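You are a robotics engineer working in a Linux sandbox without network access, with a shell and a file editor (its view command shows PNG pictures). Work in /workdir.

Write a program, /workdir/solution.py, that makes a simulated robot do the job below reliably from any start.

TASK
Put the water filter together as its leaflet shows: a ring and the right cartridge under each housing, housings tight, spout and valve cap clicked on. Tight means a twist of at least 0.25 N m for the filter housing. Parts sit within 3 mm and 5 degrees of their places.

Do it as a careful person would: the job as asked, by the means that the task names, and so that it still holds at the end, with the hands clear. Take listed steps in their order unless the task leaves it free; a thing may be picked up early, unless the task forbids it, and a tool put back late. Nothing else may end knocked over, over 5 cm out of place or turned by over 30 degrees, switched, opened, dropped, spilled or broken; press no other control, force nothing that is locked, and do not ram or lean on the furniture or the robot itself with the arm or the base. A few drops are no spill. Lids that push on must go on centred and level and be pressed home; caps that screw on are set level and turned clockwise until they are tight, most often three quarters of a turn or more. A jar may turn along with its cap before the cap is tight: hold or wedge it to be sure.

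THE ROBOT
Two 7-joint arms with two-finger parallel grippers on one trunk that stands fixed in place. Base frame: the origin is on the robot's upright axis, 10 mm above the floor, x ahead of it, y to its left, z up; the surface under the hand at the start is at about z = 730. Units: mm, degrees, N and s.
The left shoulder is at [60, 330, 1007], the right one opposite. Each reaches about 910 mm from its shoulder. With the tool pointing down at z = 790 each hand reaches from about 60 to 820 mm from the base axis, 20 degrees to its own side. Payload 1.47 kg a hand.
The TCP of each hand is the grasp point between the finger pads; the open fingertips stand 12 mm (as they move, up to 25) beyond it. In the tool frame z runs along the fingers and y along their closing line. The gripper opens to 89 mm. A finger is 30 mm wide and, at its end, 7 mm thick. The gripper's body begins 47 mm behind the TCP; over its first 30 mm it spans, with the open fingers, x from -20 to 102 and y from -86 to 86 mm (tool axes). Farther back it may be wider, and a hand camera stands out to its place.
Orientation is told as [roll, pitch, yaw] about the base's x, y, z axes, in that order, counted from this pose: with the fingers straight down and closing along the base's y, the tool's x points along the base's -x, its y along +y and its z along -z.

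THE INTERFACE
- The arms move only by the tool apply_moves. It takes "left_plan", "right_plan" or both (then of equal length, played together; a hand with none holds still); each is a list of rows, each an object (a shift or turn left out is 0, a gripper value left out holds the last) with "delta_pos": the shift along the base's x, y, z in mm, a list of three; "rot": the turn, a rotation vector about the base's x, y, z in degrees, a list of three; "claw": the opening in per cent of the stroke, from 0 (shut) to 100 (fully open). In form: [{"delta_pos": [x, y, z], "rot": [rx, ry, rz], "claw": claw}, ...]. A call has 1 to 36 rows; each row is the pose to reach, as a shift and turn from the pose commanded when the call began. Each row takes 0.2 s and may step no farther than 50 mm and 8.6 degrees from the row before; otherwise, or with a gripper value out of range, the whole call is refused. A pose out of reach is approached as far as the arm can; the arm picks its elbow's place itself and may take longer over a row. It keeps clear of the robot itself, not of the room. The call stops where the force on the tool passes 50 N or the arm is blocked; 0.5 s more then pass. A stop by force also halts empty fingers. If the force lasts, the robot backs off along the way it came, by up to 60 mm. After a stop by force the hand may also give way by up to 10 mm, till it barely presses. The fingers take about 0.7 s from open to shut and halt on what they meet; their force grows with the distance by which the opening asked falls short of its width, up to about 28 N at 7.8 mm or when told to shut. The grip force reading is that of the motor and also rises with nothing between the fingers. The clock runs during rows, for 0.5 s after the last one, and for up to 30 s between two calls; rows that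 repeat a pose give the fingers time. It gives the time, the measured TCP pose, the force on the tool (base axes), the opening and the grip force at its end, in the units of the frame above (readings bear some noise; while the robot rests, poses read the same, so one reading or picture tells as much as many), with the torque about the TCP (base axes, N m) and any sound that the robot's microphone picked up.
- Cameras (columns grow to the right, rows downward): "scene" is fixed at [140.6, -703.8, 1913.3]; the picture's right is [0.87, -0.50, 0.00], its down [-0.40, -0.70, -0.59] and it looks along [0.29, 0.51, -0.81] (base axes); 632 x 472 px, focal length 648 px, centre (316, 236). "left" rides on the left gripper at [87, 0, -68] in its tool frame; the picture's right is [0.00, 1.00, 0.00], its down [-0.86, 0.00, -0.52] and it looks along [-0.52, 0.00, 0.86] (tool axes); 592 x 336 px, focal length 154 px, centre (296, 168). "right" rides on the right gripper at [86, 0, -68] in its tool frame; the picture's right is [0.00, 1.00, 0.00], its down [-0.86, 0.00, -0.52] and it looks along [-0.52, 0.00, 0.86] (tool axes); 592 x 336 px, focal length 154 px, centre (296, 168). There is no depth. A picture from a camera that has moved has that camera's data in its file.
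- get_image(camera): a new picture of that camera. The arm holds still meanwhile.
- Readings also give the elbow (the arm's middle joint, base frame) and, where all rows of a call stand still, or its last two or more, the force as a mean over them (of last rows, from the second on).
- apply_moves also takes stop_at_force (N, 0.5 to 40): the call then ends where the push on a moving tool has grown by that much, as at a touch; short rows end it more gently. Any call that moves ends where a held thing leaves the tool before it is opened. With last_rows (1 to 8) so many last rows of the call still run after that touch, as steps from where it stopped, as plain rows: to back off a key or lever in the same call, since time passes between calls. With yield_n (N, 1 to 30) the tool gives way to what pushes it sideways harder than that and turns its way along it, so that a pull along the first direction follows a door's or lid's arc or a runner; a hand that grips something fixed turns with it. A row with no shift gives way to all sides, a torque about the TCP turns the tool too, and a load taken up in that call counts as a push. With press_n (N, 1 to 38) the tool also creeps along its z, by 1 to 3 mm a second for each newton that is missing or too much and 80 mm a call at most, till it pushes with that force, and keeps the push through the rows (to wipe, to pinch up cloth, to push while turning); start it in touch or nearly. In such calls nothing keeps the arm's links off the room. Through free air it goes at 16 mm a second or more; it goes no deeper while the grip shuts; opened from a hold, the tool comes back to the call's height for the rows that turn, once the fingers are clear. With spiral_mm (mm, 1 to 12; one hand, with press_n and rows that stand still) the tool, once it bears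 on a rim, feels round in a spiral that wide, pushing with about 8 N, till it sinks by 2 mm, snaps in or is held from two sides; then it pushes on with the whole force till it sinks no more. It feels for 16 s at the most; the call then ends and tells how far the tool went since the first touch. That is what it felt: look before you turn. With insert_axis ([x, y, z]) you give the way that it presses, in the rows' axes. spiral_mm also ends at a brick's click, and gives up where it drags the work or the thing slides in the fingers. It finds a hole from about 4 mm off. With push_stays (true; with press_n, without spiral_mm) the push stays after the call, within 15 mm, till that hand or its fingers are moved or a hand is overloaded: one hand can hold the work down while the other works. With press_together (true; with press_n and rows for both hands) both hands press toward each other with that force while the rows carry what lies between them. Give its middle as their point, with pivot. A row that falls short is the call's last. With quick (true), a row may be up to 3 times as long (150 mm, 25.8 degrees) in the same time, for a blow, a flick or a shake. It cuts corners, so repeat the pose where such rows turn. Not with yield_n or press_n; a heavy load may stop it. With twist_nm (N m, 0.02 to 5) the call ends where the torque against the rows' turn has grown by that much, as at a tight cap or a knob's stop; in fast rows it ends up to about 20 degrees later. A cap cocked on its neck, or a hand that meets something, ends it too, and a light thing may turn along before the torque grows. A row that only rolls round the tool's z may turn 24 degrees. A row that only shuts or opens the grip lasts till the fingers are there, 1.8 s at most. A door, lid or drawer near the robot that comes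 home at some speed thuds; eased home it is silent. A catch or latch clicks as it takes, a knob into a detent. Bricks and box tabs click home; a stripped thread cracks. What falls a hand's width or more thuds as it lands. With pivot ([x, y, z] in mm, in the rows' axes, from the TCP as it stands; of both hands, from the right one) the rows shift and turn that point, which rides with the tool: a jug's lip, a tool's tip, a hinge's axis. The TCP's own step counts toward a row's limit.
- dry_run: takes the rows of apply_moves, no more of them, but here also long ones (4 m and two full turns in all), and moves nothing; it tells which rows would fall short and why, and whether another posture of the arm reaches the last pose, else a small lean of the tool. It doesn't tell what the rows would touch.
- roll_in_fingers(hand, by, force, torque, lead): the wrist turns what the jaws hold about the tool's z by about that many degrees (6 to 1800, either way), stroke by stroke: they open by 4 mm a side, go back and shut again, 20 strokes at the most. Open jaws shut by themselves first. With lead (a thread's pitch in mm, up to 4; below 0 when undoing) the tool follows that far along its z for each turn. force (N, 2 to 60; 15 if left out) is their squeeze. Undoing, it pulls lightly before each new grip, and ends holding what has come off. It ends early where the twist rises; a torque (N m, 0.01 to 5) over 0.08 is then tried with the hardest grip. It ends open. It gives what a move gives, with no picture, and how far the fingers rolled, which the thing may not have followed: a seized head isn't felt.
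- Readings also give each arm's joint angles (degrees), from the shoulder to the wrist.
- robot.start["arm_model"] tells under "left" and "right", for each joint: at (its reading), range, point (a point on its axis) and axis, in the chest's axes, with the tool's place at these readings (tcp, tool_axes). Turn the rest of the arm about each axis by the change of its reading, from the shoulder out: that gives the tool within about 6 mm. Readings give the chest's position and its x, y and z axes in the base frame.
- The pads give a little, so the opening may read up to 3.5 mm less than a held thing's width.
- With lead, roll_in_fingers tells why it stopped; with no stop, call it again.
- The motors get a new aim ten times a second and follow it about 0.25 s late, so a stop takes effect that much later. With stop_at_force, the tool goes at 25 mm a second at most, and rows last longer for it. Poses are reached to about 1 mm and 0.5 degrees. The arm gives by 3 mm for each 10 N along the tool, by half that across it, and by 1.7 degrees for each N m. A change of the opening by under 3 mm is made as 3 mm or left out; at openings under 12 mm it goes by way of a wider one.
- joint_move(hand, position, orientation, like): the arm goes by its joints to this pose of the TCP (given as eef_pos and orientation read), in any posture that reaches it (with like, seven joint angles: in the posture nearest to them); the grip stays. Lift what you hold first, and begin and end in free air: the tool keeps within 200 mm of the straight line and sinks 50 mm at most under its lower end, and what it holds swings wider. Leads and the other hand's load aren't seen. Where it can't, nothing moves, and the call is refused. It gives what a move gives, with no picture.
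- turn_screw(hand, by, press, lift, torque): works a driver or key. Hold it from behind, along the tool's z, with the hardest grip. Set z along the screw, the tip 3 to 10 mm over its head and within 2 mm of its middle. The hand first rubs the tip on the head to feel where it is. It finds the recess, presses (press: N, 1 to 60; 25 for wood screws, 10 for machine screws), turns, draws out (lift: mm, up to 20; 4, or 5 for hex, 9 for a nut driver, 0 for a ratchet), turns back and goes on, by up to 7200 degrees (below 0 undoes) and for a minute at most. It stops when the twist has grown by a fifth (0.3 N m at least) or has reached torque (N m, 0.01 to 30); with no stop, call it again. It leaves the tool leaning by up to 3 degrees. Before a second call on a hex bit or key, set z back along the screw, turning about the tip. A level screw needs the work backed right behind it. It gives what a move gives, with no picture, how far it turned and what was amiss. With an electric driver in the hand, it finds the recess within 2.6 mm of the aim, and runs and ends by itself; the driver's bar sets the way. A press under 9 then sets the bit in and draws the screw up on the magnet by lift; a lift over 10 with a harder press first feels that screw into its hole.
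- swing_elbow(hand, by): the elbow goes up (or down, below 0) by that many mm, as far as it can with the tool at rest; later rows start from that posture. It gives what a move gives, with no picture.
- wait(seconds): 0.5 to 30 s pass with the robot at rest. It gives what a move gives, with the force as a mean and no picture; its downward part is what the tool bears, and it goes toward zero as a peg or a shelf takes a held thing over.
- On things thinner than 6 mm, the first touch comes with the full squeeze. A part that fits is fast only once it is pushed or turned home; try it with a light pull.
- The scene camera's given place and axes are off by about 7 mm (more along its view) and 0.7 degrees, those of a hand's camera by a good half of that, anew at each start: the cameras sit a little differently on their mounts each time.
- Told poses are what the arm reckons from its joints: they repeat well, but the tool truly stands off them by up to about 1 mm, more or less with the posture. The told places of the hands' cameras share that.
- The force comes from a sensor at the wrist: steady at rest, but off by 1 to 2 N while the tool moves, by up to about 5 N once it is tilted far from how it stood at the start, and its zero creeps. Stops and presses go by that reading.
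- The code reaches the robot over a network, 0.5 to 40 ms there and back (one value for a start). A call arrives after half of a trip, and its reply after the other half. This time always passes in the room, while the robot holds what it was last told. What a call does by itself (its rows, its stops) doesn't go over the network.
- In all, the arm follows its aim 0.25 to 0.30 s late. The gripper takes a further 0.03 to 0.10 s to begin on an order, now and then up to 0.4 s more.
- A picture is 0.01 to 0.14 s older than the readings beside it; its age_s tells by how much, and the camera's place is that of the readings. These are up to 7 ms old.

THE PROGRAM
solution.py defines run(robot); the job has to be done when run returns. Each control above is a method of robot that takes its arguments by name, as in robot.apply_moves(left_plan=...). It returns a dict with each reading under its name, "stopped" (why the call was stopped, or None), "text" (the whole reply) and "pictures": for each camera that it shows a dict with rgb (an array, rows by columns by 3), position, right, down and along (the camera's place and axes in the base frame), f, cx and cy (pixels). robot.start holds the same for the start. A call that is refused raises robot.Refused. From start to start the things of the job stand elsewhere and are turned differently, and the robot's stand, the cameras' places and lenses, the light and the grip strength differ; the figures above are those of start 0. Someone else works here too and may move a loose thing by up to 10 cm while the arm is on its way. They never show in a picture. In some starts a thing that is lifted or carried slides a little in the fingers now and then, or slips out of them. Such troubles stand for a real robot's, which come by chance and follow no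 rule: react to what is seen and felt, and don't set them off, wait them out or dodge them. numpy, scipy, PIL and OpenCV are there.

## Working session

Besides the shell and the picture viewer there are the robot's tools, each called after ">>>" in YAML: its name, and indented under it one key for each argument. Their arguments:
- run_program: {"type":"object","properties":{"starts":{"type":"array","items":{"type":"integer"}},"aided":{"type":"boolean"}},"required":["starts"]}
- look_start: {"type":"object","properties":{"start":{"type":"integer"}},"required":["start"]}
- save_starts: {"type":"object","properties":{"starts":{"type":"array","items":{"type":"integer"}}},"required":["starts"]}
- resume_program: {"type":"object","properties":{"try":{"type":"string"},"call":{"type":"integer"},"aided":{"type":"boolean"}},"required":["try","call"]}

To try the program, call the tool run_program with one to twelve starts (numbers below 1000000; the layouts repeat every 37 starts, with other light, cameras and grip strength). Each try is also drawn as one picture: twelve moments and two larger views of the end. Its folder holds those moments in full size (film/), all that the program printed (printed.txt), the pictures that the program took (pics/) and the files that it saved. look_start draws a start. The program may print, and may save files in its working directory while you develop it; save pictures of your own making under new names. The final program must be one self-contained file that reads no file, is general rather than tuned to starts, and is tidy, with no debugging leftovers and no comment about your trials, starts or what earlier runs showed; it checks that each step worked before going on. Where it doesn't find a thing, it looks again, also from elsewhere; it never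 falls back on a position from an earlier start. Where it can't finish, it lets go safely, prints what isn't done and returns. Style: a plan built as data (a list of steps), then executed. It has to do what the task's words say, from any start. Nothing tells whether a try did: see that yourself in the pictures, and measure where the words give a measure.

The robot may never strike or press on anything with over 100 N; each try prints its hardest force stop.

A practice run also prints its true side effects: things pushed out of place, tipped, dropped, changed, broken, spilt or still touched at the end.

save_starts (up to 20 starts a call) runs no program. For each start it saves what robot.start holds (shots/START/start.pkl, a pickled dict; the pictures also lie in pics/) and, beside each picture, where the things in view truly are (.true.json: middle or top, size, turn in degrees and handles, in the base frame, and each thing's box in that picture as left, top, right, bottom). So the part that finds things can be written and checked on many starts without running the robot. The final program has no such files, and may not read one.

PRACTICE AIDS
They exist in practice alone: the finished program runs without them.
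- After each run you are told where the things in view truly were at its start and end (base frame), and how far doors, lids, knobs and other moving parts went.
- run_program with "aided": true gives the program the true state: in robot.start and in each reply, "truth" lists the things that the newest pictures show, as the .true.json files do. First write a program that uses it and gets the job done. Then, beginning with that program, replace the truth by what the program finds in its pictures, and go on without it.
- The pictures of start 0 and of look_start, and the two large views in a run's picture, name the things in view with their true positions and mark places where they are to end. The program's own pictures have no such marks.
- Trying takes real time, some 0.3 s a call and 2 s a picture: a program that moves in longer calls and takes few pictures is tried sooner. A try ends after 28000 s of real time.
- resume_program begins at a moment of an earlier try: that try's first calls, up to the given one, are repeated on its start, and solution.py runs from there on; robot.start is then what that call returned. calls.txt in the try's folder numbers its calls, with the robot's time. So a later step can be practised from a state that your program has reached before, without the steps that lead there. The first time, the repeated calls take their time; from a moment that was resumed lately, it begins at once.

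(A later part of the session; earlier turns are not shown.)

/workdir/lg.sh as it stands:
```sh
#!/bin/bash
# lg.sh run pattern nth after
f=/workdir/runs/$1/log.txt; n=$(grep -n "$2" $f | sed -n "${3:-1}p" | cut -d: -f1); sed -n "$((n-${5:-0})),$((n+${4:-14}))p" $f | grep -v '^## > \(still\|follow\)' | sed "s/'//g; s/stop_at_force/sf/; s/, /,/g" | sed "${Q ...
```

```bash
cd /workdir && cat src/70_job.py
```

```text
# ---------------------------------------------------------------- the job

# Heights over the bench of a part's foot: over its seat, where it meets it, where it is surely in, where it comes
# to rest, and when fastened.
Depths = namedtuple("Depths", "hover entry engaged rest home")
DEPTHS = {RING: Depths(70, 50, 54, 50, 32), HOUSING: Depths(156, 124, 45.3, 42.3, 36),
          CAP: Depths(68, 46, 41.5, 36.5, 35.5), SPOUT: Depths(88, 52, 39.5, 35, 33),
          **dict.fromkeys(CARTRIDGES, Depths(88, 56, 38, 32, 32))}

Step = namedtuple("Step", "title kind place finish")
PLAN = [
    Step("ring on collar 1", RING, COLLARS[0], "centre"),
    Step("ring on collar 2", RING, COLLARS[1], "centre"),
    Step("ring on collar 3", RING, COLLARS[2], "centre"),
    Step("cotton cartridge on spigot 1", COTTON, COLLARS[0], None),
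    Step("carbon cartridge on spigot 2", CARBON, COLLARS[1], None),
    Step("ceramic cartridge on spigot 3", CERAMIC, COLLARS[2], None),
    Step("housing 1 screwed tight", HOUSING, COLLARS[0], "screw"),
    Step("housing 2 screwed tight", HOUSING, COLLARS[1], "screw"),
    Step("housing 3 screwed tight", HOUSING, COLLARS[2], "screw"),
    Step("valve cap clicked on", CAP, VALVE, "click"),
    Step("spout clicked on", SPOUT, SOCKET, "click"),
]
ATTEMPTS = 14
LOOKOUTS = (0, 60, -40, 30, -80)    # how far ahead the hands stand for one look at the whole bench after another
TIGHT = 0.42
HEAVIEST = 2.4                      # a hand that bears more than this has lifted more than one part


class Job:
    def __init__(self, robot):
        self.link, self.bench = Link(robot), Bench()
        self.arms = [Arm(self.link, "left"), Arm(self.link, "right")]
        self.arm = None                 # the arm that is away from its parking place
        self.part = self.held = None    # the part in its fingers, and that part's frame in the tool's
        self.placed = {}                # step: the part that is on its seat
        self.strays = {}                # kind: the part of it that was lost last
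        self.upset = None               # what has gone wrong and is yet to be recovered from

    # ---- getting about

    def begin(self):
        for arm in self.arms:
            pose = arm.pose
            arm.move(Pose(np.array([min(pose.at[0], 450), pose.at[1], 1080]), pose.turn, pose.lean))
            arm.untangle()
            arm.parked, self.arm = True, None

    def use(self, arm):
        if self.arm is not arm:
            self.park()
        self.arm, arm.parked = arm, False

    def park(self):
        if self.arm:
            self.travel(self.arm.park_pose(), FULL_GAP)
            self.arm.untangle()
            self.arm.parked, self.arm = True, None

    def travel(self, goal, gap=None):
        arm, path = self.arm, [self.arm.pose.at_height(max(self.arm.pose.at[2], goal.at[2]))]
        if self.bench.clutter is not None:
            load = self.part and (self.part.kind, self.held)
            path = path_to(self.bench, arm, goal, max(gap or 0, arm.gap), self.part, load)
        if abs(goal.lean) < 35:
            arm.move(*path, goal, gap=gap)
            arm.raise_elbow(50)
        else:   # the forearm comes low, so the elbow goes up first
            arm.move(*path, gap=gap)
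            arm.raise_elbow(15)
            arm.move(goal)

    # ---- looking

    def overview(self, ahead):
        """Views of the whole bench from high up."""
        views = []
        for arm in sorted(self.arms, key=lambda arm: arm is not self.arm):
            self.use(arm)
            for pose in (Pose(np.array([470 + ahead, 130 * arm.side, 1040]), -10 * arm.side, LOOK_DOWN),
                         Pose(np.array([520 + ahead, 400 * arm.side, 1040]), 0, LOOK_DOWN), arm.park_pose()):
                self.travel(pose, FULL_GAP)
                views.append(arm.picture())
        return views

    def survey(self, ahead):
        """Find the base and the boards, calibrate both cameras on them, and find the parts."""
        bench, close = self.bench, []
        self.begin()
        views = self.overview(ahead)
        bench.find_slabs(views)
        for arm in reversed(self.arms):
            self.use(arm)
            away = bench.base.out(BASE.middle) - arm.shoulder
            at = arm.shoulder + toward(bearing(away)) * min(np.hypot(*away[:2]) - 40, 540)
            for turn, lean in ((-90, 0), (-30, -15), (30, 15), (90, 0)):
                self.travel(arm.eased(Pose(at, bearing(away) + turn, lean).at_height(bench.top + 205)))
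                close.append(arm.picture())
        (bench.base, *bench.boards), error = calibrate(self.arms, views + close, bench.slabs())
        if error > 0.6:
            raise Trouble("the pictures do not agree on the base and the boards")
        bench.top = bench.base.at[2]
        bench.orient_slabs(views + close)
        bench.take_stock(views)
        self.strays[SPOUT] = Part(SPOUT, bench.boards[0].carrying(Frame.upright((*HOLDER, BOARD.height))), [])

    def look_again(self, ahead, kind):
        """Find everything anew; a part of that kind which is still missing is sought where it was lost."""
        bench, views = self.bench, self.overview(ahead)
        bench.follow_slabs(views)
        bench.take_stock(views)
        if bench.lacks(kind) and kind in self.strays:
            bench.parts.append(self.strays[kind])
            self.find_again(self.strays[kind])

    def look_at(self, point, turn):
        """A view of a point from close above, with the camera on that side if the arm allows."""
        site, options = Site(self.bench, point), []
        for arm, off, lean, back, rise in product(self.arms, range(-90, 91, 30), (0, 20), (0, 50, 100, 180),
                                                  (85, 130, 190)):
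            pose = Pose(point + rise * UP + back * toward(bearing(arm.shoulder - point)), turn + off, lean)
            options.append((abs(off) + lean + back + rise + 150 * arm.parked, arm, pose))
        for _, arm, pose in sorted(options, key=lambda option: option[0]):
            if arm.slack(pose) > 8 and not arm.misgivings(pose) and site.passes(pose, FULL_GAP, None):
                self.use(arm)
                self.travel(pose, FULL_GAP)
                return arm.picture()
        raise Lost("there is no place to look from")

    def look_round(self, point):
        heading = bearing(point - self.arm.shoulder)
        nearer = 50 if wrap(self.arm.pose.turn - heading) > 0 else -50
        return [self.look_at(point, heading + turn) for turn in (nearer, -nearer)]

    def forget(self, part):
        self.bench.parts.remove(part)
        self.strays[part.kind] = part

    def find_again(self, part):
        """Look for a part round where it was last known; it is forgotten if it is not there."""
        bench, kind = self.bench, part.kind
        views = self.look_round(np.array([*part.middle[:2], bench.top + (120 if kind is SPOUT else 55)]))
        bench.follow_boards(views)
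        spots = bench.spots[flat_distance(bench.spots, part.middle) < 150]
        frame = next(bench.sightings(kind, views, spots, 3, part), None)
        if frame is None:
            self.forget(part)
            raise Trouble(f"the {kind.name} is not where it was")
        part.frame, part.views = frame, views

    def still_there(self, part, view):
        """Whether a close view shows a part where it is believed to be; if so it sharpens that belief."""
        kind, before = part.kind, part.frame
        shift, least = (0.5, 0.15) if kind is SPOUT else (4, kind.least_score)
        turns = range(-40, 41, 2) if kind is SPOUT and before.tilt < 10 else [0]
        self.bench.follow_boards([view])
        frame, score = climb(kind, [before.nudged([0, 0, 0, 0, 0, turn]) for turn in turns], [view],
                             [shift, shift, 0, 0, 0, shift])
        turned = len(turns) > 1 and abs(wrap(frame.yaw - before.yaw)) > 4
        if score < least or turned or flat_distance(frame.out(kind.middle), part.middle) > 5:
            return False
        part.views = part.views + [view, view]
        part.frame = self.bench.settle(kind, before, part.views)
        return True

    # ---- carrying

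    def in_fingers(self, kind):
        return 1.5 < self.arm.gap < 12 if kind is RING else abs(self.arm.gap - kind.width) < 5

    def check_grip(self):
        if not self.in_fingers(self.part.kind):
            raise Trouble(f"the {self.part.kind.name} has slipped out")

    def pick(self, part, carry):
        arm, kind, before = carry.arm, part.kind, part.frame
        out = way_out(kind, before, carry.pick)
        self.use(arm)
        self.travel(carry.pick.shifted(out), kind.opening + 25 * kind.thin)
        if not self.still_there(part, arm.picture()) and not part.confirmed:
            self.find_again(part)
            part.confirmed = flat_distance(part.frame.at, before.at) < 4
            raise Trouble(f"the {kind.name} has moved")
        part.confirmed = False
        if part.frame.axis @ before.axis < 0.9:
            raise Trouble(f"the {kind.name} lies another way than it seemed")
        hold = before.into(carry.pick.at)
        if kind is not SPOUT:
            hold = UP * np.clip(hold[2], 0, kind.height)
        grip = carry.pick.shifted(part.frame.out(hold) - before.out(hold))
        arm.move(grip.shifted(out - 14 * unit(out)), gap=kind.opening)
        mishap = None
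        if arm.feel_to(grip, 3.0 if kind is RING else 4.0, 1.5 if kind is RING else 5.0):
            mishap = arm.pose.at[2] > grip.at[2] + 6 and "met something over"
            arm.jog(0.5 * UP)
        if not mishap:
            arm.set_gap(0)
            mishap = not self.in_fingers(kind) and "missed"
        if mishap:
            arm.set_gap(kind.opening)
            arm.move(grip.shifted(out))
            self.find_again(part)
            arm.balked.append(grip)
            raise Trouble(f"the fingers {mishap} the {kind.name}")
        self.part, self.held = part, between_pads(kind, part.frame.seen_from(arm.frame), arm.gap)
        grip = arm.pose
        stuck = arm.feel_to(grip.shifted(28 * UP), 7.0) or arm.push[2] < -HEAVIEST
        self.check_grip()
        if stuck:
            arm.feel_to(grip, 9.0)
            arm.relax()
            self.release()
            arm.balked.append(grip)
            raise Lost(f"the {kind.name} is stuck")

    def sight_load(self):
        """Take a picture, and find in it how the held part now sits in the fingers."""
        self.check_grip()
        part, view = self.part, self.arm.picture()
        part.frame = view.tool.carrying(self.held)
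        if part.kind is not SPOUT:
            part.frame = sight_in_hand(part.kind, part.frame, view)
            self.held = part.frame.seen_from(view.tool)
        return view

    def has_room(self, place):
        return Site(self.bench, place.at, self.part).ease(self.arm, place, self.part.kind.width + 8) is not None

    def release(self, frame=None):
        """Let go of the held part, which then has that frame, and draw the hand back."""
        arm, part = self.arm, self.part
        part.frame, part.views = frame or arm.frame.carrying(self.held), []
        self.part = self.held = None
        arm.set_gap(14 if part.kind is RING else arm.gap + 9)
        arm.move(arm.pose.shifted(way_out(part.kind, part.frame, arm.pose)), step=15.0)

    def set_down(self, place, goal):
        """Put the held part on the bench and see how it has come to rest."""
        part = self.part
        self.travel(place.shifted(40 * UP))
        self.sight_load()
        level = holding(self.held, goal, place.turn)
        if self.has_room(level):
            place = level
        self.arm.move(place.shifted(30 * UP))
        self.arm.feel_to(place.shifted(-12 * UP), 3.0, 2.5)
        self.release()
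        self.find_again(part)

    def draw_out(self, part, stroke):
        """Roll or slide a part that the fingers cannot get round, and see where it ends."""
        arm, start, before = stroke.arm, stroke.start, part.middle
        self.use(arm)
        self.travel(arm.eased(start.shifted(50 * UP)), 60)
        if self.still_there(part, arm.picture()):
            start = start.shifted(part.middle - before)
            arm.move(start.shifted(15 * UP), gap=0)
            if arm.feel_to(start.shifted(-6 * UP), 2.0, 2.0):
                arm.play(arm.rows_to([arm.pose.shifted(stroke.shift)], 3.0, 4.0), press_n=4, stop_at_force=8)
            arm.jog(30 * UP)
        self.find_again(part)
        if flat_distance(part.middle, before) < 5:
            arm.balked.append(start)

    # ---- seating

    def seat(self, step, height):
        return self.bench.base.carrying(Frame.upright((*step.place, height)))

    def over_seat(self, step, turn, height):
        return holding(self.held, self.seat(step, height), turn)

    def foot_height(self):
        return self.arm.frame.out(self.held.at)[2] - self.bench.top

    def sink(self, step):
        """Feel straight down, giving way to the side, till the held part is on its seat or sinks no more."""
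        arm, depths = self.arm, DEPTHS[step.kind]
        while True:
            left = self.foot_height() - depths.rest
            arm.feel_to(arm.pose.shifted(-(left + 2) * UP), 4.0, 5.0 if left > 30 else 3.0)
            met = self.foot_height()
            for _ in range(4):
                self.check_grip()
                if self.foot_height() < depths.engaged or arm.bear_down(8):
                    break
            arm.relax()
            if not depths.engaged < self.foot_height() < met - 2:
                return

    def is_socketed(self):
        """Whether the held part's foot, raised off whatever it stands on, resists a shift to either side."""
        arm, side, pushes = self.arm, self.arm.frame.axes[:, 1], []
        for shift in (2.5 * UP, 4 * side, -8 * side, 4 * side, -2 * UP):
            arm.jog(shift)
            pushes.append(arm.push @ side)
        return pushes[2] - pushes[1] > 2 and pushes[2] > 0 > pushes[1]

    def lower(self, step, turn):
        """Bring the held part down from close over its seat; tells where its foot comes down."""
        arm, entry = self.arm, DEPTHS[step.kind].entry
        for height in (entry + 9, entry + 5):
            if arm.feel_to(self.over_seat(step, turn, height), 4.0):
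                break
        if step.kind is RING:
            arm.feel_to(self.over_seat(step, turn, entry - 5), 3.0, 1.5)
        else:
            self.sink(step)
        if self.foot_height() > DEPTHS[step.kind].engaged:
            landing = "on the rim"
        else:
            landing = "beside" if step.kind is SPOUT and not self.is_socketed() else "seated"
        if landing != "seated":
            arm.jog(max(entry + 9 - self.foot_height(), 5) * UP)
        self.check_grip()
        return landing

    def gauge(self, step, turn):
        """Find how far the held part has slid in the fingers, by standing it on the rim of its seat."""
        arm, depths, aside = self.arm, DEPTHS[step.kind], min(step.kind.radius + 2, 11) * toward(turn + 90)
        arm.move(self.over_seat(step, turn, depths.hover).shifted(aside))
        if arm.feel_to(self.over_seat(step, turn, depths.entry - 6).shifted(aside), 3.0, 3.0):
            slide = self.foot_height() - depths.entry
            if abs(slide) > 2:
                self.held = arm.frame.carrying(self.held).shifted(-slide * UP).seen_from(arm.frame)
        arm.jog((depths.entry + 12 - self.foot_height()) * UP)

    def aim(self, step, turn):
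        """Bring the held part over its seat, and look at both."""
        self.travel(self.over_seat(step, turn, DEPTHS[step.kind].hover))
        self.bench.follow_base([self.sight_load()], trust=0.5 if step.kind is SPOUT else 1.0)
        place = self.over_seat(step, turn, DEPTHS[step.kind].rest)
        if abs(place.lean - self.arm.pose.lean) > 8 and not self.has_room(place):
            raise Trouble(f"the {step.kind.name} has swung in the fingers")

    def insert(self, step, turn):
        """Lower the held part onto its seat; if it misses, it is tried a little to each side."""
        self.aim(step, turn)
        if self.lower(step, turn) == "seated":
            return
        self.aim(step, turn)
        if step.kind not in (RING, CAP):
            self.gauge(step, turn)
        held, failures = self.held, []
        while miss := likeliest_miss(step.kind, held, failures):
            self.held = swung(step.kind, held, *miss)
            landing = self.lower(step, turn)
            if landing == "seated":
                return
            failures.append((miss, landing))
        self.held = held
        raise Lost(f"the {step.kind.name} does not go onto its seat")

    def mark(self, step, part, seated):
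        part.seated = seated
        if seated:
            part.frame, self.placed[step] = self.seat(step, DEPTHS[step.kind].home), part
        else:
            del self.placed[step]

    def choose(self, parts, goal, rise):
        """The easiest (carry, part) that brings one of the parts nearer to the goal, or None."""
        options = []
        for part in sorted(parts, key=lambda part: part.frame.tilt):
            if part.is_toppled and options:
                break
            frames = [part.frame]
            if part.is_toppled and part.kind in CARTRIDGES:     # either end will do for its foot
                frames.append(flipped(part.kind, part.frame))
            for frame in frames:
                carry = next_carry(self.bench.without([part]), self.arms, Part(part.kind, frame, []), goal, rise)
                if carry:
                    options.append((carry, part, frame))
        if not options:
            return first(make_room(self.bench, self.arms, part) for part in parts)
        carry, part, frame = max(options, key=lambda option: option[0].ease)
        part.frame = frame
        return carry, part

    def bring(self, step):
        """Carry a part one stage toward its seat; one that lies on the seat already comes first."""
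        bench, kind, depths = self.bench, step.kind, DEPTHS[step.kind]
        goal = self.seat(step, depths.rest)
        parts = [part for part in bench.loose(kind) if flat_distance(part.middle, goal.at) < 58] or bench.loose(kind)
        for part in parts:
            if kind is RING and flat_distance(part.middle, goal.at) < 19:
                return self.mark(step, part, True)
        choice = self.choose(parts, goal, depths.hover - depths.rest)
        if not choice:
            for part in parts:
                stroke = best_stroke(bench, self.arms, part)
                if stroke:
                    return self.draw_out(part, stroke)
            raise Lost(f"no {kind.name} can be taken")
        carry, part = choice
        interim = carry.goal is not goal or (kind is SPOUT and may_twist(part, carry))
        self.pick(part, carry)
        if flat_distance(carry.goal.at, goal.at) > 1:
            return self.set_down(carry.place, carry.goal)
        self.link.heard = ""
        self.insert(step, facing(self.held, carry.goal) if kind is SPOUT else carry.place.turn)
        if interim:
            self.release(Frame(self.seat(step, depths.rest).at, carry.goal.axes))
            return self.find_again(part)
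        if step.finish == "click":
            self.push_home(5 if kind is CAP else 40)
        self.mark(step, part, True)
        return self.release(part.frame)

    # ---- finishing a seated part

    def approach(self, part, poses, gap):
        """Bring a hand over the easiest of some poses at a seated part; gives that pose."""
        site = Site(self.bench, part.middle, part)
        marks = [(site.ease(arm, pose, gap, 30 * UP), arm, pose) for arm in self.arms for pose in poses]
        marks = [mark for mark in marks if mark[0] is not None]
        if not marks:
            raise Trouble(f"neither hand reaches the {part.kind.name}")
        _, arm, pose = max(marks, key=lambda mark: mark[0])
        self.use(arm)
        self.travel(arm.eased(pose.shifted(way_out(part.kind, part.frame, pose) + 10 * UP)), max(gap, 40))
        before = part.frame.at
        self.bench.follow_base([arm.picture()], part)
        return pose.shifted(part.frame.at - before)

    def centre(self, step, part):
        """See that a ring has dropped round its collar, and push it across if it has caught on the rim."""
        for tries_left in range(3, -1, -1):
            part.views = self.look_round(part.frame.at)
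            views = list(part.views)
            self.bench.follow_base(views, part)
            home = part.frame
            seeds = [home.nudged([*aside[:2], up, *np.cross(UP, unit(aside)) * slant])
                     for aside in grid(np.arange(-18, 19, 6), np.arange(-18, 19, 6), 0).reshape(-1, 3)
                     for up, slant in ((0, 0), (9, 18), (15, 0))]
            frame, score = climb(RING, seeds, views, [3] * 3 + [6] * 3)
            frame, _ = refine(RING.shapes, frame, views, frame, [5] * 3 + [15] * 3)
            off = flat_distance(frame.at, home.at)
            if score > 0.25 and off < 4 and frame.at[2] < home.at[2] + 4.5 and frame.tilt < 9:
                return
            if score < 0.25 or off > 21 or not tries_left:
                break
            self.push_ring(part, bearing(frame.at - home.at), off)
        self.mark(step, part, False)
        self.find_again(part)
        raise Trouble("the ring has not dropped round its collar")

    def push_ring(self, part, side, off):
        at = part.frame.at + (RING.radius + 7) * toward(side)
        pose = self.approach(part, [Pose(at + (tip_depth(lean, 0) + 1.2) * UP, side + turn, lean)
                                    for turn in (90, -90) for lean in (0, 25, -20)], 0)
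        start = pose.shifted((off + 5) * toward(side))
        self.arm.move(start.shifted(25 * UP), gap=0)
        if self.arm.feel_to(start, 3.0, 2.5):
            self.arm.jog(0.7 * UP)
        self.arm.feel_to(pose.at_height(self.arm.pose.at[2]), 4.0, 2.5)
        self.arm.jog(30 * UP + 3 * toward(side))

    def touch_top(self, part):
        """Set the shut fingers on a seated part; gives how far it stands over its final height."""
        turns, crown = ((-20, 0, 20, 160, 180, 200), 34) if part.kind is SPOUT else (range(0, 360, 15), 0)
        poses = [Pose(np.zeros(3), part.frame.yaw + turn, lean) for turn in turns for lean in range(0, 49, 12)]
        top = part.frame.out([crown, 0, part.kind.height])
        poses = [p.shifted(top + 3 * UP - p.frame.out([-13.0 * (p.lean > 0), 0, tip_length(0)])) for p in poses]
        pose = self.approach(part, poses, 0)
        self.arm.move(pose.shifted(16 * UP), gap=0)
        self.arm.feel_to(pose.shifted(-8 * UP), 4.0, 2.0)
        return self.arm.pose.at[2] - pose.at[2] + 3

    def push_home(self, travel, give=1.0):
        """Push straight down, a little at a time, till the click is heard."""
        arm, start = self.arm, self.arm.pose
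        for _ in range(40):
            if "snap" in self.link.heard or start.at[2] - arm.pose.at[2] > travel or arm.bear_down(41, give):
                break
        arm.relax()

    def roll(self, part, by):
        """Turn a seated housing; tells how far the fingers rolled and whether it came tight."""
        at = part.frame.out(88 * UP)
        pose = self.approach(part, [Pose(at, turn, 0.0) for turn in range(0, 360, 15)], HOUSING.opening)
        arm = self.arm
        arm.move(pose.shifted(45 * UP), gap=HOUSING.opening)
        if arm.feel_to(pose, 5.0):
            raise Trouble("the fingers met the housing's top")
        reply = self.link.call("roll_in_fingers", hand=arm.name, by=by, force=40,
                               torque=TIGHT if by > 0 else 2 * TIGHT, lead=3 if by > 0 else -3)
        if arm.gap < HOUSING.width + 5:
            arm.set_gap(HOUSING.opening)
        arm.move(arm.pose.at_height(at[2] + 55), step=15.0)
        return reply["fingers rolled"], "rose to the torque" in reply["text"]

    def screw(self, step, part):
        """Screw a housing tight; one that comes tight early and still stands high is undone again."""
        rolled, tight = self.roll(part, 1080)
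        if not tight:
            raise Trouble("the housing is not tight yet")
        if rolled < 540 and self.touch_top(part) > 3:
            self.arm.jog(20 * UP)
            self.roll(part, -rolled - 180)
            raise Trouble("the housing had caught askew")
        self.arm.jog(10 * UP)

    def click(self, step, part):
        """See that a part has clicked; one that has not is pressed on with the fingertips."""
        if "snap" not in self.link.heard:
            self.touch_top(part)
            self.push_home(7, give=0.0)
            self.arm.jog(30 * UP)
        if "snap" not in self.link.heard:
            self.mark(step, part, False)
            raise Trouble(f"the {part.kind.name} has not clicked")

    # ---- running the plan

    def recover(self):
        """After an upset, get the hand up and put down whatever it still holds."""
        arm, part = self.arm, self.part
        if part and not self.in_fingers(part.kind):
            part.frame = Frame.upright([*arm.frame.out(self.held.at)[:2], self.bench.top])
            self.forget(part)
            self.part = self.held = None
        if arm and self.upset:
            arm.jog(40 * (UP if self.part else -arm.frame.axis))
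            if isinstance(self.upset, Balked):
                arm.untangle()
            arm.idle = arm.read("force")
        if self.part:
            self.put_aside()

    def put_aside(self):
        bench, arm, part = self.bench, self.arm, self.part
        ways = sorted(resting(part.kind), key=lambda way: way.tilt)
        spots = bench.clearings_near(arm.pose.at, part) + headroom(part) * UP
        goals = (way.shifted(spot) for way, spot in product(ways, spots))
        for goal in spout_beds(bench, part, arm.pose.at) if part.kind is SPOUT else goals:
            place = best_place(Site(bench, goal.at, part), arm, part.kind, self.held, goal, 0)
            if place and place[0] > 4:
                return self.set_down(place[1], goal)
        arm.feel_to(arm.pose.at_height(bench.top), 3.0)
        return self.release()

    def do(self, step):
        """Work at a step till it is done; tells whether it is."""
        bench, lookouts = self.bench, list(LOOKOUTS)
        for _ in range(ATTEMPTS):
            try:
                self.recover()
                if bench.clutter is None or isinstance(self.upset, Lost) or (lookouts and bench.lacks(step.kind)):
                    if not lookouts:
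                        break
                    if bench.clutter is None:
                        self.survey(lookouts.pop(0))
                    else:
                        self.look_again(lookouts.pop(0), step.kind)
                self.upset = None
                if step not in self.placed:
                    self.bring(step)
                if step in self.placed:
                    if step.finish:
                        getattr(self, step.finish)(step, self.placed[step])
                    return True
            except UPSETS as upset:
                print(f"{step.title}: {upset}")
                self.upset = upset
        return False

    def withdraw(self):
        """Let go of anything that is still held, and park the hand."""
        for _ in range(3):
            try:
                self.recover()
                self.park()
                return
            except UPSETS as upset:
                print(f"parking: {upset}")
                self.upset = upset


def run(robot):
    job, steps = Job(robot), list(PLAN)
    while steps and job.do(steps[0]):
        print("done:", steps.pop(0).title)
    job.withdraw()
    if steps:
        print("not done:", "; ".join(step.title for step in steps))
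```

```bash
cd /workdir && W=190 ./lg.sh 033_start124 'is stuck' 1 3 28; ls runs/033_start124/pics | sed -n 1,80p | tr '\n' ' '
```

```text
101 pic right #29
## < still_there (True,0.97,)
102 t208 r 2  -> [579.0,-245.7,788.8] [0.2,0.2,180.0] F[0.3,-0.2,-0.2] Tz0.01 g19.2/0.1 
103 t211 r 12 {sf: 3.0} -> [579.1,-246.5,773.1] [0.0,-0.2,-180.0] F[-0.2,0.1,-0.1] Tz0.0 g19.2/0.1 
104 t212 r 1  -> [578.9,-246.0,773.0] [0.0,-0.2,-179.8] F[-0.2,1.4,0.3] Tz0.08 g12.0/27.3 
105 t213 r 1  -> [579.1,-247.5,773.1] [0.0,-0.2,-179.8] F[0.1,-0.3,-0.1] Tz0.0 g20.0/0.1 
106 t214 r 2  -> [579.2,-245.9,801.7] [0.0,-0.2,-179.8] F[0.1,-0.1,-0.4] Tz0.0 g20.0/0.0 
## > find_again 
107 t217 r 11  -> [578.3,-223.3,875.5] [-0.1,0.1,141.4] F[-0.1,0.0,0.0] Tz0.0 g88.8/0.0 
108 pic right #30
109 t221 r 18  -> [579.8,-223.4,874.9] [0.0,0.2,-118.2] F[-0.1,-0.3,0.0] Tz0.01 g88.8/0.1 
110 pic right #31
## < find_again (([ 580.2,-223.6, 750. ]),1.00,)
## PRINT ring on collar 3: the fingers missed the sealing ring
111 t223 r 6  -> [579.4,-223.6,914.8] [0.1,0.2,-118.2] F[0.1,-0.5,-0.6] Tz0.0 g88.8/0.1 
## > pick sealing ring [ 580.2 -223.6  750. ] ease 8.3 right lean 0/8 roll -9/53 goal [512.2 -35.2 784.9]
112 t227 r 15  -> [580.4,-246.9,801.2] [-0.2,-0.2,-179.9] F[0.4,0.0,0.1] Tz0.0 g44.8/0.0 
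113 pic right #32
## < still_there (True,0.97,)
114 t228 r 2  -> [580.2,-246.9,787.1] [0.1,0.2,179.6] F[0.1,-0.5,-0.1] Tz0.0 g20.0/0.1 
115 t231 r 10 {sf: 3.0} -> [580.2,-247.1,773.9] [0.1,0.2,-179.9] F[-0.3,-0.2,-0.2] Tz0.0 g20.0/0.0 
116 t232 r 1  -> [580.3,-247.2,774.3] [-0.2,-0.3,-179.8] F[0.0,-0.3,0.7] Tz0.08 g11.2/27.6 
117 t234 r 7 {sf: 7.0} -> [581.2,-247.2,802.6] [0.1,-0.2,-179.8] F[-0.4,-0.1,-2.9] Tz0.03 g11.6/27.8 
118 t236 r 7 {sf: 9.0} -> [579.9,-246.7,774.5] [0.1,0.0,-179.7] F[0.4,0.4,-2.2] Tz0.04 g11.6/28.0 
119 t238 r 1  -> [580.0,-247.2,773.3] [0.1,0.0,-179.7] F[0.2,-0.2,-0.2] Tz0.0 g13.6/0.2 
120 t239 r 4  -> [579.8,-246.7,802.0] [-0.2,-0.3,-179.7] F[-0.2,-0.4,-0.6] Tz-0.01 g13.6/0.0 
## PRINT ring on collar 3: the sealing ring is stuck
121 t241 r 6  -> [580.3,-247.1,841.8] [-0.2,-0.3,-179.7] F[0.3,-0.6,-0.2] Tz-0.01 g13.6/0.1 
## > overview 
122 t244 r 13  -> [469.8,-130.1,1040.0] [-0.1,31.3,-170.1] F[0.2,-0.4,-0.3] Tz0.01 g88.8/0.1 
000_left.json 000_left.png 000_right.json 000_right.png 000_scene.json 000_scene.png 010_left.json 010_left.png 012_left.json 012_left.png 014_left.json 014_left.png 019_right.json 019_right.png 022_right.json 022_right.png 024_right.json 024_right.png 028_right.json 028_right.png 030_right.json 030_right.png 033_right.json 033_right.png 035_right.json 035_right.png 042_left.json 042_left.png 044_left.json 044_left.png 047_left.json 047_left.png 049_left.json 049_left.png 052_left.json 052_left.png 062_left.json 062_left.png 064_left.json 064_left.png 066_left.json 066_left.png 071_right.json 071_right.png 074_right.json 074_right.png 076_right.json 076_right.png 079_right.json 079_right.png 087_right.json 087_right.png 096_right.json 096_right.png 098_right.json 098_right.png 100_right.json 100_right.png 108_right.json 108_right.png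 116_right.json 116_right.png 119_right.json 119_right.png 121_right.json 121_right.png 129_right.json 129_right.png 131_right.json 131_right.png 135_right.json 135_right.png 146_right.json 146_right.png 148_right.json 148_right.png 150_right.json 150_right.png 155_left.json 155_left.png 
```

```bash
cd /workdir && python -c "
from PIL import Image
ims=[Image.open(f'runs/033_start124/pics/{n}_right.png') for n in ('108','116','119','121')]
W,H=ims[0].size
o=Image.new('RGB',(2*900,2*620))
for i,im in enumerate(ims):
    o.paste(im.crop((146,65,446,272)).resize((900,620),Image.LANCZOS),((i%2)*900,(i//2)*620))
o.save('v/a.png')"; grep -n "" runs/033_start124/calls.txt | sed -n 105,125p | cut -c1-150
```

```text
105:105 213.3 s apply_moves
106:106 214.2 s apply_moves
107:107 217.1 s apply_moves
108:108 217.1 s get_image
109:109 221.3 s apply_moves
110:110 221.4 s get_image
111:111 223.4 s apply_moves
112:112 227.2 s apply_moves
113:113 227.3 s get_image
114:114 228.4 s apply_moves
115:115 231.0 s apply_moves
116:116 232.2 s apply_moves
117:117 234.2 s apply_moves
118:118 236.2 s apply_moves
119:119 237.5 s apply_moves
120:120 238.9 s apply_moves
121:121 240.7 s apply_moves
122:122 243.9 s apply_moves
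123:123 243.9 s get_image
124:124 247.0 s apply_moves
125:125 247.0 s get_image
```

View /workdir/v/a.png

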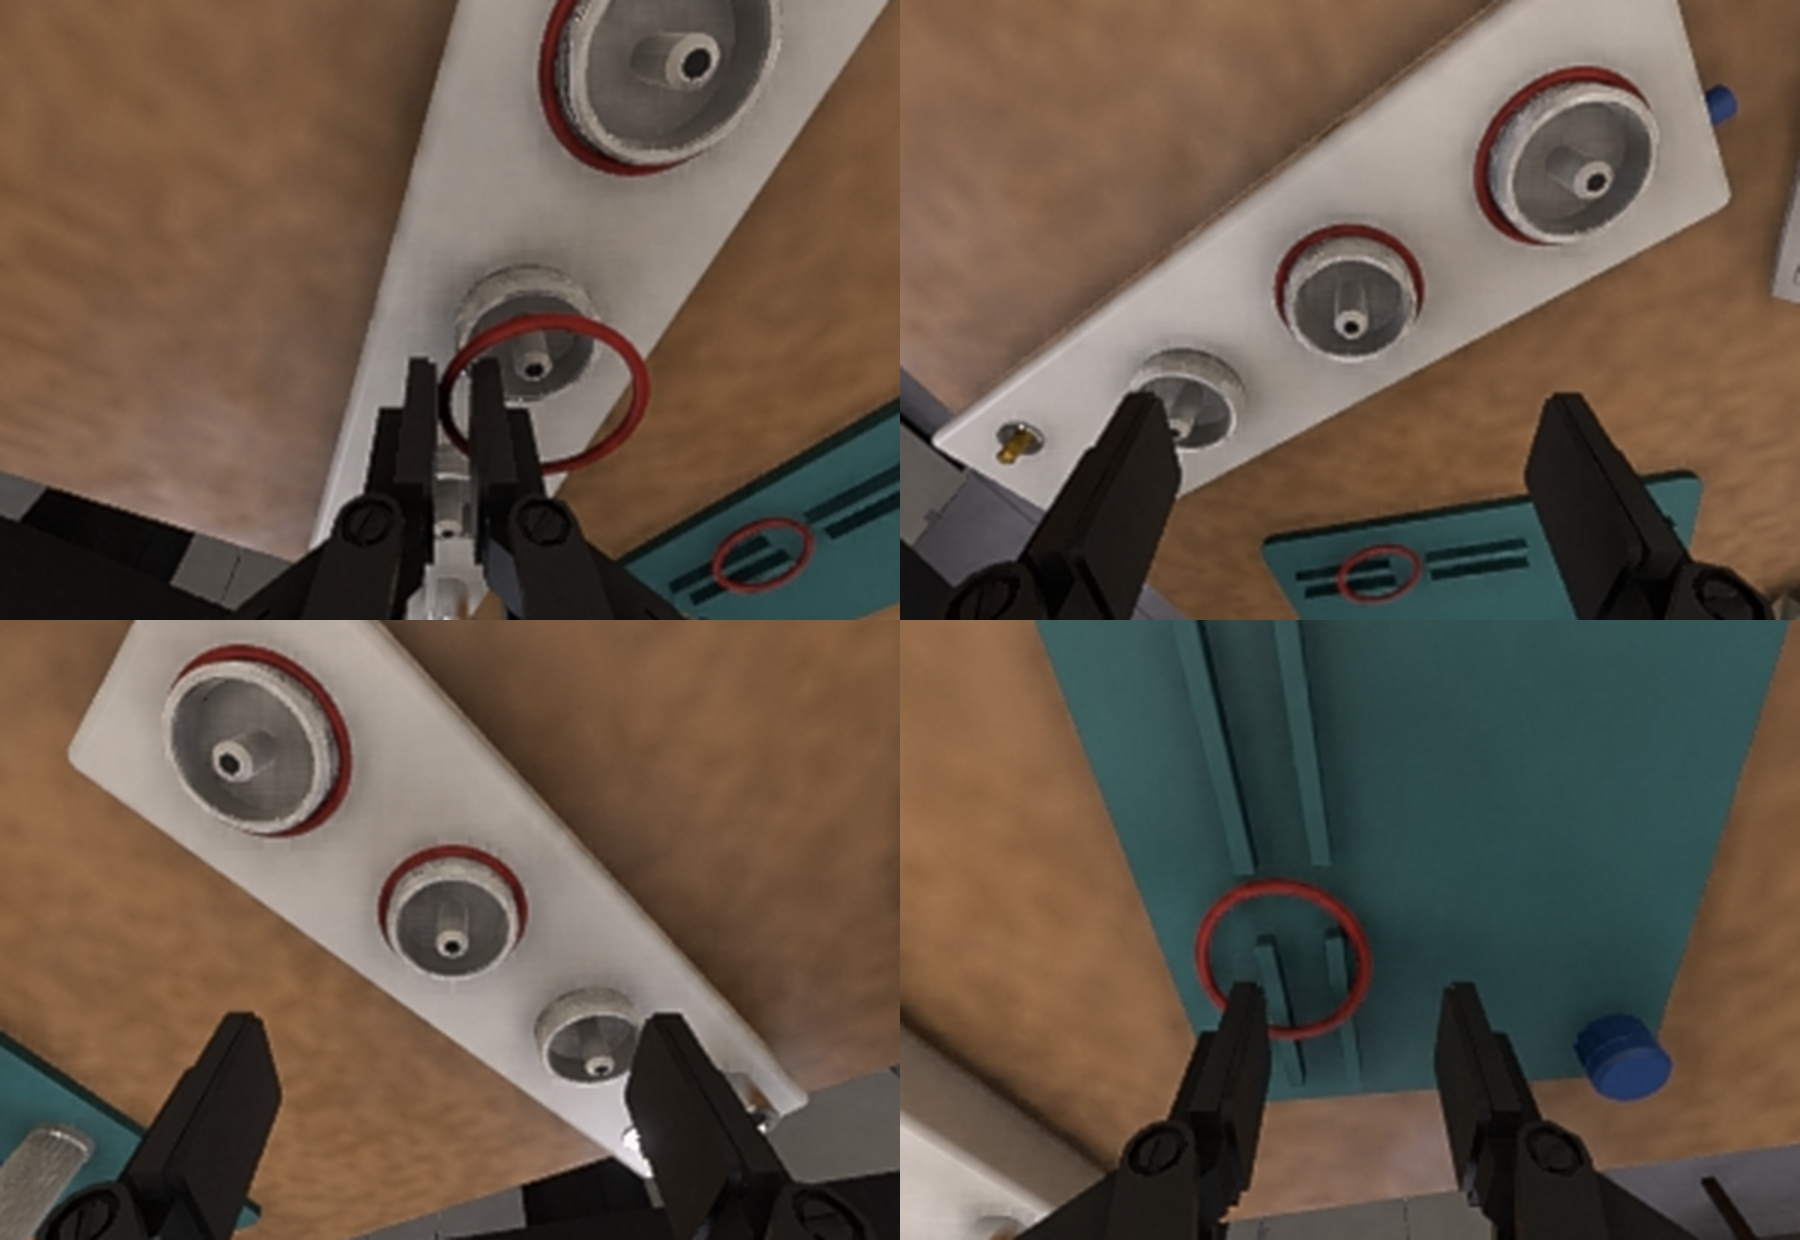

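```bash
cd /workdir && cat src/60_plan.py
```

```text
# ---------------------------------------------------------------- choosing grips and paths

LEANS = (0, 10, 20, 30, 42, 55, 60, -15, -30, -42, -55)
MAX_LEAN = 66
RING_GRIPS = {0: (23.4, 21.5), 28: (25.8, 23.0)}    # lean: the TCP's distance from the ring's axis, and its height
CAP_GRIPS = {0: 18.5, 4: 22.0, 8: 26.0}             # rank: how far the cap's middle is beyond the TCP
BEND_HOLDS = [(7, 0, 135), (22, 0, 147)]            # here the flat pads turn the spout's arch into their plane
NEAR_MISSES = [(0, 0), (2.5, 0), (-2.5, 0), (0, 2), (0, -2), (5, 0), (-5, 0), (8, 0), (-8, 0)]
SOCKET_RIM = 15.0                                   # how far off the spout's foot can be and still stand on the socket
STROKE = 24.0                                       # how far a part rolls across the fingertips

Carry = namedtuple("Carry", "ease arm pick place goal")
Stroke = namedtuple("Stroke", "ease arm start shift")


def first(results):
    return next(filter(None, results), None)


def box_distance(boxes, points):
    beyond = np.maximum(boxes[..., 0] - points[:, None], points[:, None] - boxes[..., 1])
    return np.sqrt((np.maximum(beyond, 0) ** 2).sum(-1).min(initial=1e4))


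def segment_distance(start, end, points):
    line = end - start
    share = np.clip((points - start) @ line / (line @ line), 0, 1)
    return np.linalg.norm(points - start - share[:, None] * line, axis=1).min(initial=1e3)


def tip_depth(lean, gap):
    """How far the lowest corner of the fingertips is under the TCP."""
    return tip_length(gap) * np.cos(np.radians(lean)) + 15 * abs(np.sin(np.radians(lean)))


def turns_for(kind, frame):
    """The turns of the hand at which its closing line is square to a part's axis; a ring is taken at any."""
    if kind is RING or abs(frame.axis[2]) > 0.997:
        return np.arange(0, 360, 15.0)
    return bearing(frame.axis) + np.array([0, 180])


def holding(held, goal, turn):
    """The tool pose that brings a held part's foot and axis to a goal."""
    slant = np.arctan2(held.axis[0], -held.axis[2]) - np.arctan2(goal.axis @ toward(turn), goal.axis[2])
    pose = Pose(np.zeros(3), turn, float(wrap(np.degrees(slant))))
    return pose.shifted(goal.at - pose.frame.out(held.at))


def facing(held, goal):
    """The turn of the hand at which a held part has an upright goal's yaw."""
    return goal.yaw - holding(held, goal, 0.0).frame.carrying(held).yaw


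def is_on_bend(spout, point):
    return spout.into(point)[2] > 125


def between_pads(kind, held, gap):
    """How a part sits in the tool frame once the pads have shut on it."""
    if kind is RING:
        return held.shifted([0, np.sign(held.at[1]) * (RING.radius - gap / 2) - held.at[1], 0])
    if kind is SPOUT and is_on_bend(held, np.zeros(3)):
        across, axis = np.array([0, np.sign(held.axes[1, 1]), 0]), unit(held.axis * [1, 0, 1])
        return Frame(held.at * [1, 0, 1], np.column_stack([np.cross(across, axis), across, axis]))
    return held.nudged([0, -held.at[1], 0, *np.degrees(np.cross(held.axis, unit(held.axis * [1, 0, 1])))])


def swung(kind, held, ahead, aside):
    """How a part sits in the tool frame if its foot is off by that much; one in the very fingertips hangs plumb."""
    swing = 0.4 * ahead if kind.distance(held.into(np.zeros(3))) < 12 else 0.0
    return held.nudged([*(ahead * np.cross(held.axis, [0, 1, 0]) + [0, aside, 0]), 0, swing, 0])


def likeliest_miss(kind, held, failures):
    """The (ahead, aside) offset to try next for a part that has missed its seat, or None.

    failures lists the offsets that were tried, each with where the part's foot came down.
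    """
    if kind is not SPOUT:
        return first(NEAR_MISSES[len(failures):])
    offsets = grid(np.arange(-28, 29), np.arange(-7, 8), 0)[..., :2]
    ahead, aside = np.moveaxis(offsets, -1, 0)
    sag = -held.axes[:, 0] @ np.cross(held.axis, [0, 1, 0])     # the arch's weight swings the foot this way
    odds = np.exp((0.45 * sag * ahead - abs(ahead)) / 7 - abs(aside) / 1.8)
    for offset, landing in failures:
        away = np.linalg.norm(offsets - offset, axis=-1)
        on_rim = ramp(away, SOCKET_RIM + 2, SOCKET_RIM - 2)
        fits = (0.03 + (on_rim if landing == "on the rim" else 1 - on_rim)) * ramp(away, 1, 3)
        odds = ndimage.gaussian_filter(odds * fits, (0.7, 0))     # each touch may shift it again
    best = ndimage.maximum_position(ndimage.gaussian_filter(odds, 1))
    return tuple(offsets[best]) if len(failures) < 20 else None


def way_out(kind, frame, pose):
    """The shift from a grip that brings the fingertips clear of the part: up, or from a spout's arch backward."""
    rise = frame.out(kind.surface)[:, 2].max() + 22 + tip_depth(pose.lean, kind.opening) - pose.at[2]
    back = -pose.frame.axis
    return back * min(rise / back[2], 110.0) if kind is SPOUT else rise * UP


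class Site:
    """What the hand has to keep clear of round a place while it handles a part."""

    def __init__(self, bench, centre, part=None, radius=330):
        self.bench = bench
        self.things, self.clutter = (points[flat_distance(points, centre) < radius]
                                     for points in (bench.obstacles(part), bench.clutter))
        self.all = np.concatenate([self.things, self.clutter])
        self.tall = self.all[self.all[:, 2] > bench.top + 85]

    def ease(self, arm, pose, gap, *shifts):
        """A mark for a pose that is entered or left by these shifts; None where it is not possible."""
        if abs(pose.lean) > MAX_LEAN or arm.slack(pose) < 0:
            return None
        tool, boxes = pose.frame, hand_boxes(gap)
        corners = tool.out(box_corners(boxes))
        height = (corners[..., 2] - self.bench.floor(corners)).min(1)
        if height[:2].min() < -2 or height[6:].min() < 8:
            return None
        slack = min(arm.slack(pose.shifted(shift)) for shift in (0, *shifts))
        things, clutter = (box_distance(boxes, tool.into(points)) for points in (self.things, self.clutter))
        posture = arm.posture(pose)
        forearm = segment_distance(posture.wrist, posture.elbow, self.tall)
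        if slack < 0 or things < 1 or clutter < 6 or forearm < 80:
            return None
        return (2 * ramp(slack, 0, 30) + 4 * np.sqrt(ramp(things, 1, 12)) + 2 * ramp(clutter, 6, 50)
                - 6 * ramp(forearm, 150, 100) - abs(pose.lean) * (0.02 if pose.lean > 0 else 0.035)
                - abs(posture.roll) / 400 - 0.4 * arm.parked - 2 * arm.misgivings(pose))

    def passes(self, pose, gap, load):
        """Whether the hand and the (kind, held) load in it, which may slide, are well clear of everything."""
        tool, points = pose.frame, self.all[flat_distance(self.all, pose.at) < 300]
        for slide in (0, load[0].height / 6) if load else ():
            kind, frame = load[0], tool.carrying(load[1]).shifted(-slide * UP)
            near = frame.into(points[flat_distance(points, frame.at) < 150])
            if kind.distance(near).min(initial=99) < 14 or frame.out(kind.surface)[:, 2].min() < self.bench.top + 30:
                return False
        return box_distance(hand_boxes(gap), tool.into(points)) > 14


def grips(bench, part):
    """Tool poses that take a part, each with a key that is the same for the same hold and begins with its rank."""
    kind, frame = part.kind, part.frame

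    def pose(at, turn, lean, room):
        return Pose(at, turn, lean).at_height(max(at[2], bench.floor(at) + room + tip_depth(lean, kind.width)))

    for turn in turns_for(kind, frame):
        if kind is RING:
            for (lean, (offset, height)), side in product(RING_GRIPS.items(), (90, -90)):
                outward = toward(turn + side)
                spoke = unit(outward - frame.axis * (frame.axis @ outward))
                at = part.middle + (RING_WALL + (offset - RING_WALL) * (spoke @ outward)) * spoke
                at = at + (height - 8 * part.is_toppled) * UP
                yield (lean / 14, lean, side, round(15 * spoke[2])), pose(at, turn, lean, -1.5)
            continue
        if kind is CAP:
            for (rank, beyond), lean in product(CAP_GRIPS.items(), LEANS):
                at = part.middle - beyond * Pose(part.middle, turn, lean).frame.axis
                yield (rank, lean, turn * (abs(frame.axis[2]) < 0.997)), pose(at, turn, lean, 1.5)
            continue
        holds, ranks = [UP * hold for hold in kind.holds], range(len(kind.holds))
        if kind is SPOUT and frame.tilt < 4:
            holds, ranks = (holds[:3] + BEND_HOLDS, (8, 7, 8, 0, 11)) if turn % 180 == 0 else (holds[1:3], (8, 8))
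            turn += frame.yaw
        for (rank, hold), lean in product(zip(ranks, holds), LEANS):
            key = (rank, lean, hold[2], turn * (kind is SPOUT or frame.tilt > 4))
            yield key, pose(frame.out(hold), turn, lean, np.clip(kind.radius - 12, 1.2, 6))


def fits_in_hand(part, pose):
    """Whether nothing but the pads would touch a part that is taken at this pose."""
    kind, own = part.kind, pose.frame.into(part.frame.out(part.kind.surface))
    if kind is SPOUT:
        aside = own[abs(own[:, 1]) > 4]
        return box_distance(hand_boxes(kind.opening), own) > 9 and box_distance(hand_boxes(kind.width), aside) > 7
    return kind is RING or box_distance(hand_boxes(kind.opening), own) > 4


def best_picks(bench, arms, part):
    """For each arm and way of holding a part, the easiest grip as (ease, arm, pose); easiest first."""
    kind, site, best = part.kind, Site(bench, part.middle, part), {}
    for arm, (key, pose) in product(arms, grips(bench, part)):
        ease = site.ease(arm, pose, kind.opening, way_out(kind, part.frame, pose))
        if ease is not None and ease - 0.4 * key[0] > best.get((arm, key), (-99,))[0] and fits_in_hand(part, pose):
            best[arm, key] = (ease - 0.4 * key[0], arm, pose)
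    return sorted(best.values(), key=lambda pick: -pick[0])


def best_place(site, arm, kind, held, goal, rise):
    """The easiest (ease, pose) that puts a held part at a goal, or None; a seat is entered squarely from a rise."""
    turns, marks = turns_for(kind, goal), []
    if kind is SPOUT and goal.tilt < 4:
        turns = [facing(held, goal)]
    for turn in turns:
        pose = holding(held, goal, turn)
        frame = pose.frame.carrying(held)
        if abs(pose.lean) > MAX_LEAN or (rise and frame.seen_from(goal).tilt > 8):
            continue
        ease = site.ease(arm, pose, kind.width + 8, rise * UP, way_out(kind, frame, pose))
        if ease is not None and frame.out(kind.surface)[:, 2].min() > site.bench.top - 8:
            marks.append((ease, pose))
    return max(marks, key=lambda mark: mark[0], default=None)


def best_carry(bench, picks, part, goal, rise=0.0):
    """The easiest way to bring a part to a goal in one grip, or None."""
    site, best = Site(bench, goal.at, part), None
    for ease, arm, pick in picks:
        if best and ease + 8 <= best.ease:
            break
        place = best_place(site, arm, part.kind, part.frame.seen_from(pick.frame), goal, rise)
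        if place and (not best or ease + place[0] > best.ease):
            best = Carry(ease + place[0], arm, pick, place[1], goal)
    return best


def spout_beds(bench, part, near):
    """Frames from which a spout that is let go comes to lie on bare bench; the flattest and nearest first."""
    clearings = bench.clearings_near(near, part)
    for tilt, spot, heading in product((90, 60, 45), clearings, range(0, 360, 30)):
        foot, head = spot - 75 * toward(heading), spot + 75 * toward(heading)
        if max(flat_distance(clearings, end).min() for end in (foot, head)) < 35:
            yield Frame(foot + SPOUT.radius * UP, rotation(UP * heading) @ rotation([0, tilt, 0]))


def socket_carry(bench, picks, spout, goal, rise):
    """The carry into the socket that leaves a spout turned as near to the goal as can be, or None."""
    goals = [goal.nudged([0, 0, 0, 0, 0, turn]) if turn else goal for turn in sorted(range(-180, 180, 20), key=abs)]
    return first(best_carry(bench, picks, spout, turned, rise) for turned in goals
                 if bench.room(turned.out(SPOUT.surface), spout).min() > 14)


def spout_relay(bench, arms, picks, spout, goal, rise):
    """A carry that lays a spout down where it can be taken on to the socket, whichever side it falls on, or None."""
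    def leads_on(bed, roll):
        lying = Part(SPOUT, Frame(bed.at, rotation(UP * bearing(bed.axis)) @ rotation([0, 90, 0]) @ roll), [])
        return socket_carry(bench, best_picks(bench, arms, lying), lying, goal, rise)

    for bed in spout_beds(bench, spout, goal.at * [0.8, 0, 1]):
        carry = best_carry(bench, picks, spout, bed)
        if carry and all(leads_on(bed, rotation(UP * side)) for side in (90, -90)):
            return carry
    return None


def may_twist(spout, carry):
    """Whether a spout may arrive turned amiss: it was lying down, or is carried off by its round stem alone."""
    by_stem = not is_on_bend(spout.frame, carry.pick.at)
    return spout.frame.tilt > 10 or (by_stem and flat_distance(spout.frame.at, carry.goal.at) > 10)


def headroom(part):
    """How far over the bench to aim with a part that is set down, for the fingertips or a ring's edge come first."""
    return {CAP: 4, RING: 6 + RING_WALL * np.sin(np.radians(part.frame.tilt))}.get(part.kind, 0)


def next_carry(bench, arms, part, goal, rise):
    """The carry to the goal, or else one to a place from which the part can go on."""
    kind, picks = part.kind, best_picks(bench, arms, part)
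    if not picks:
        return None
    if kind is SPOUT:
        return socket_carry(bench, picks, part, goal, rise) or spout_relay(bench, arms, picks, part, goal, rise)
    direct = best_carry(bench, picks, part, goal, rise)
    if direct and not part.is_toppled:
        return direct
    clearings = bench.clearings_near(0.6 * part.middle + 0.4 * goal.at, part) + headroom(part) * UP
    better = []
    for tilt in (0, 90, 180):
        options, ways = [], [way for way in resting(kind) if abs(way.tilt - tilt) < 1]
        for spot, way in product(clearings[::7 if better else 1], ways):
            rested = Part(kind, way.shifted(spot), [])
            carry = best_carry(bench, picks, part, rested.frame)
            if not carry:
                continue
            again, goals = best_picks(bench, arms, rested), [(way.shifted(spot), 0) for way in better]
            onward = first(best_carry(bench, again, rested, *to) for to in goals or [(goal, rise)])
            if onward:
                options.append(carry._replace(ease=carry.ease + 0.5 * onward.ease - 12))
            if len(options) == 4:
                break
        if options or direct:
            return max(options, key=lambda carry: carry.ease, default=direct)
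        better = ways
    return None


def strokes(bench, part, rolls):
    """The (heading, start, shift) of strokes with the shut fingertips that roll a part, or else slide it."""
    kind, frame = part.kind, part.frame
    lying = abs(frame.axis[2]) < 0.7
    reach = (kind.width if lying else kind.height) / 2 + tip_length(0)
    ways = product(bench.base.yaw + np.arange(0, 360, 45), range(0, 360, 90), (0, 11, -11))
    if rolls:
        ways = product(bearing(frame.axis) + np.array([90, -90]), (0, 180), [0]) if lying and not kind.thin else []
    for (heading, turn, offset), lean in product(ways, (0, 15, -15, 30, -30)):
        way = STROKE * toward(heading)
        touch = {SPOUT: 100 * UP, RING: kind.surface[np.argmax(frame.out(kind.surface) @ way)]}.get(kind, kind.middle)
        pose = Pose(frame.out(touch), heading + turn, lean)
        across, _, along = pose.frame.axes.T
        rolled = STROKE * across * np.sign(across @ way) * rolls
        yield heading, pose.shifted(offset * across - rolled / 2 - reach * along), way + rolled


def best_stroke(bench, arms, part):
    """The stroke over a part's top that brings it farthest into the open, or None."""
    site, own = Site(bench, part.middle, part), part.frame.out(part.kind.surface)
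    others = site.all[site.all[:, 2] > own[:, 2].min() + 3]

    @cache
    def gain(heading):
        way = STROKE * toward(heading)
        freed = best_picks(bench.without([part]), arms, Part(part.kind, part.frame.shifted(way), []))
        return flat_distance(own[:, None] + way, others).min(initial=20) / 4 + 6 * bool(freed)

    for rolls in (True, False):
        options = []
        for (heading, start, shift), arm in product(strokes(bench, part, rolls), arms):
            eases = [site.ease(arm, end, 0, 30 * UP) for end in (start, start.shifted(shift))]
            if None not in eases:
                options.append(Stroke(gain(heading) + sum(eases) / 2, arm, start, shift))
        if options:
            return max(options, key=lambda stroke: stroke.ease)
    return None


def make_room(bench, arms, wanted):
    """A carry that takes away a loose neighbour which hems a part in, and that neighbour."""
    def order(part):
        return not best_picks(bench.without([part]), arms, wanted), flat_distance(part.middle, wanted.middle)

    neighbours = [part for part in bench.parts if not (part is wanted or part.seated or part.kind.thin)
                  and flat_distance(part.middle, wanted.middle) < 160]
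    if not best_picks(bench.without(neighbours), arms, wanted) and best_stroke(bench, arms, wanted):
        return None
    for part in sorted(neighbours, key=order):
        picks = best_picks(bench, arms, part)
        spots = [spot for spot in bench.clearings_near(bench.base.at, part) if flat_distance(spot, wanted.middle) > 170]
        for way in sorted(resting(part.kind), key=lambda way: way.tilt):
            carries = [best_carry(bench, picks, part, way.shifted(spot)) for spot in spots[::3]]
            if any(carries):
                return max(filter(None, carries), key=lambda carry: carry.ease), part
    return None


def path_to(bench, arm, goal, gap, part=None, load=None):
    """Poses up from where the hand is and across to over a goal, as low as is safe."""
    start = arm.pose
    turn, lean, length = arm.turn_between(start, goal), goal.lean - start.lean, flat_distance(start.at, goal.at)
    shares = np.linspace(0, 1, 2 + int(max(length / 34, np.hypot(turn, lean) / 7)))
    site = Site(bench, (start.at + goal.at) / 2, part, length / 2 + 300)
    z = max(start.at[2], goal.at[2])
    if len(shares) > 4:     # the forearm, too, has to pass over everything
        z = max(z, bench.top + 250 - TOOL_LENGTH * min(-pose.frame.axis[2] for pose in (start, goal)))
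    while True:
        path = [arm.eased(Pose(start.at + s * (goal.at - start.at), start.turn + s * turn,
                               start.lean + s * lean).at_height(z)) for s in shares]
        if z > bench.top + 320 or all(site.passes(pose, gap, load) for pose in path):
            return path
        z += 15
```

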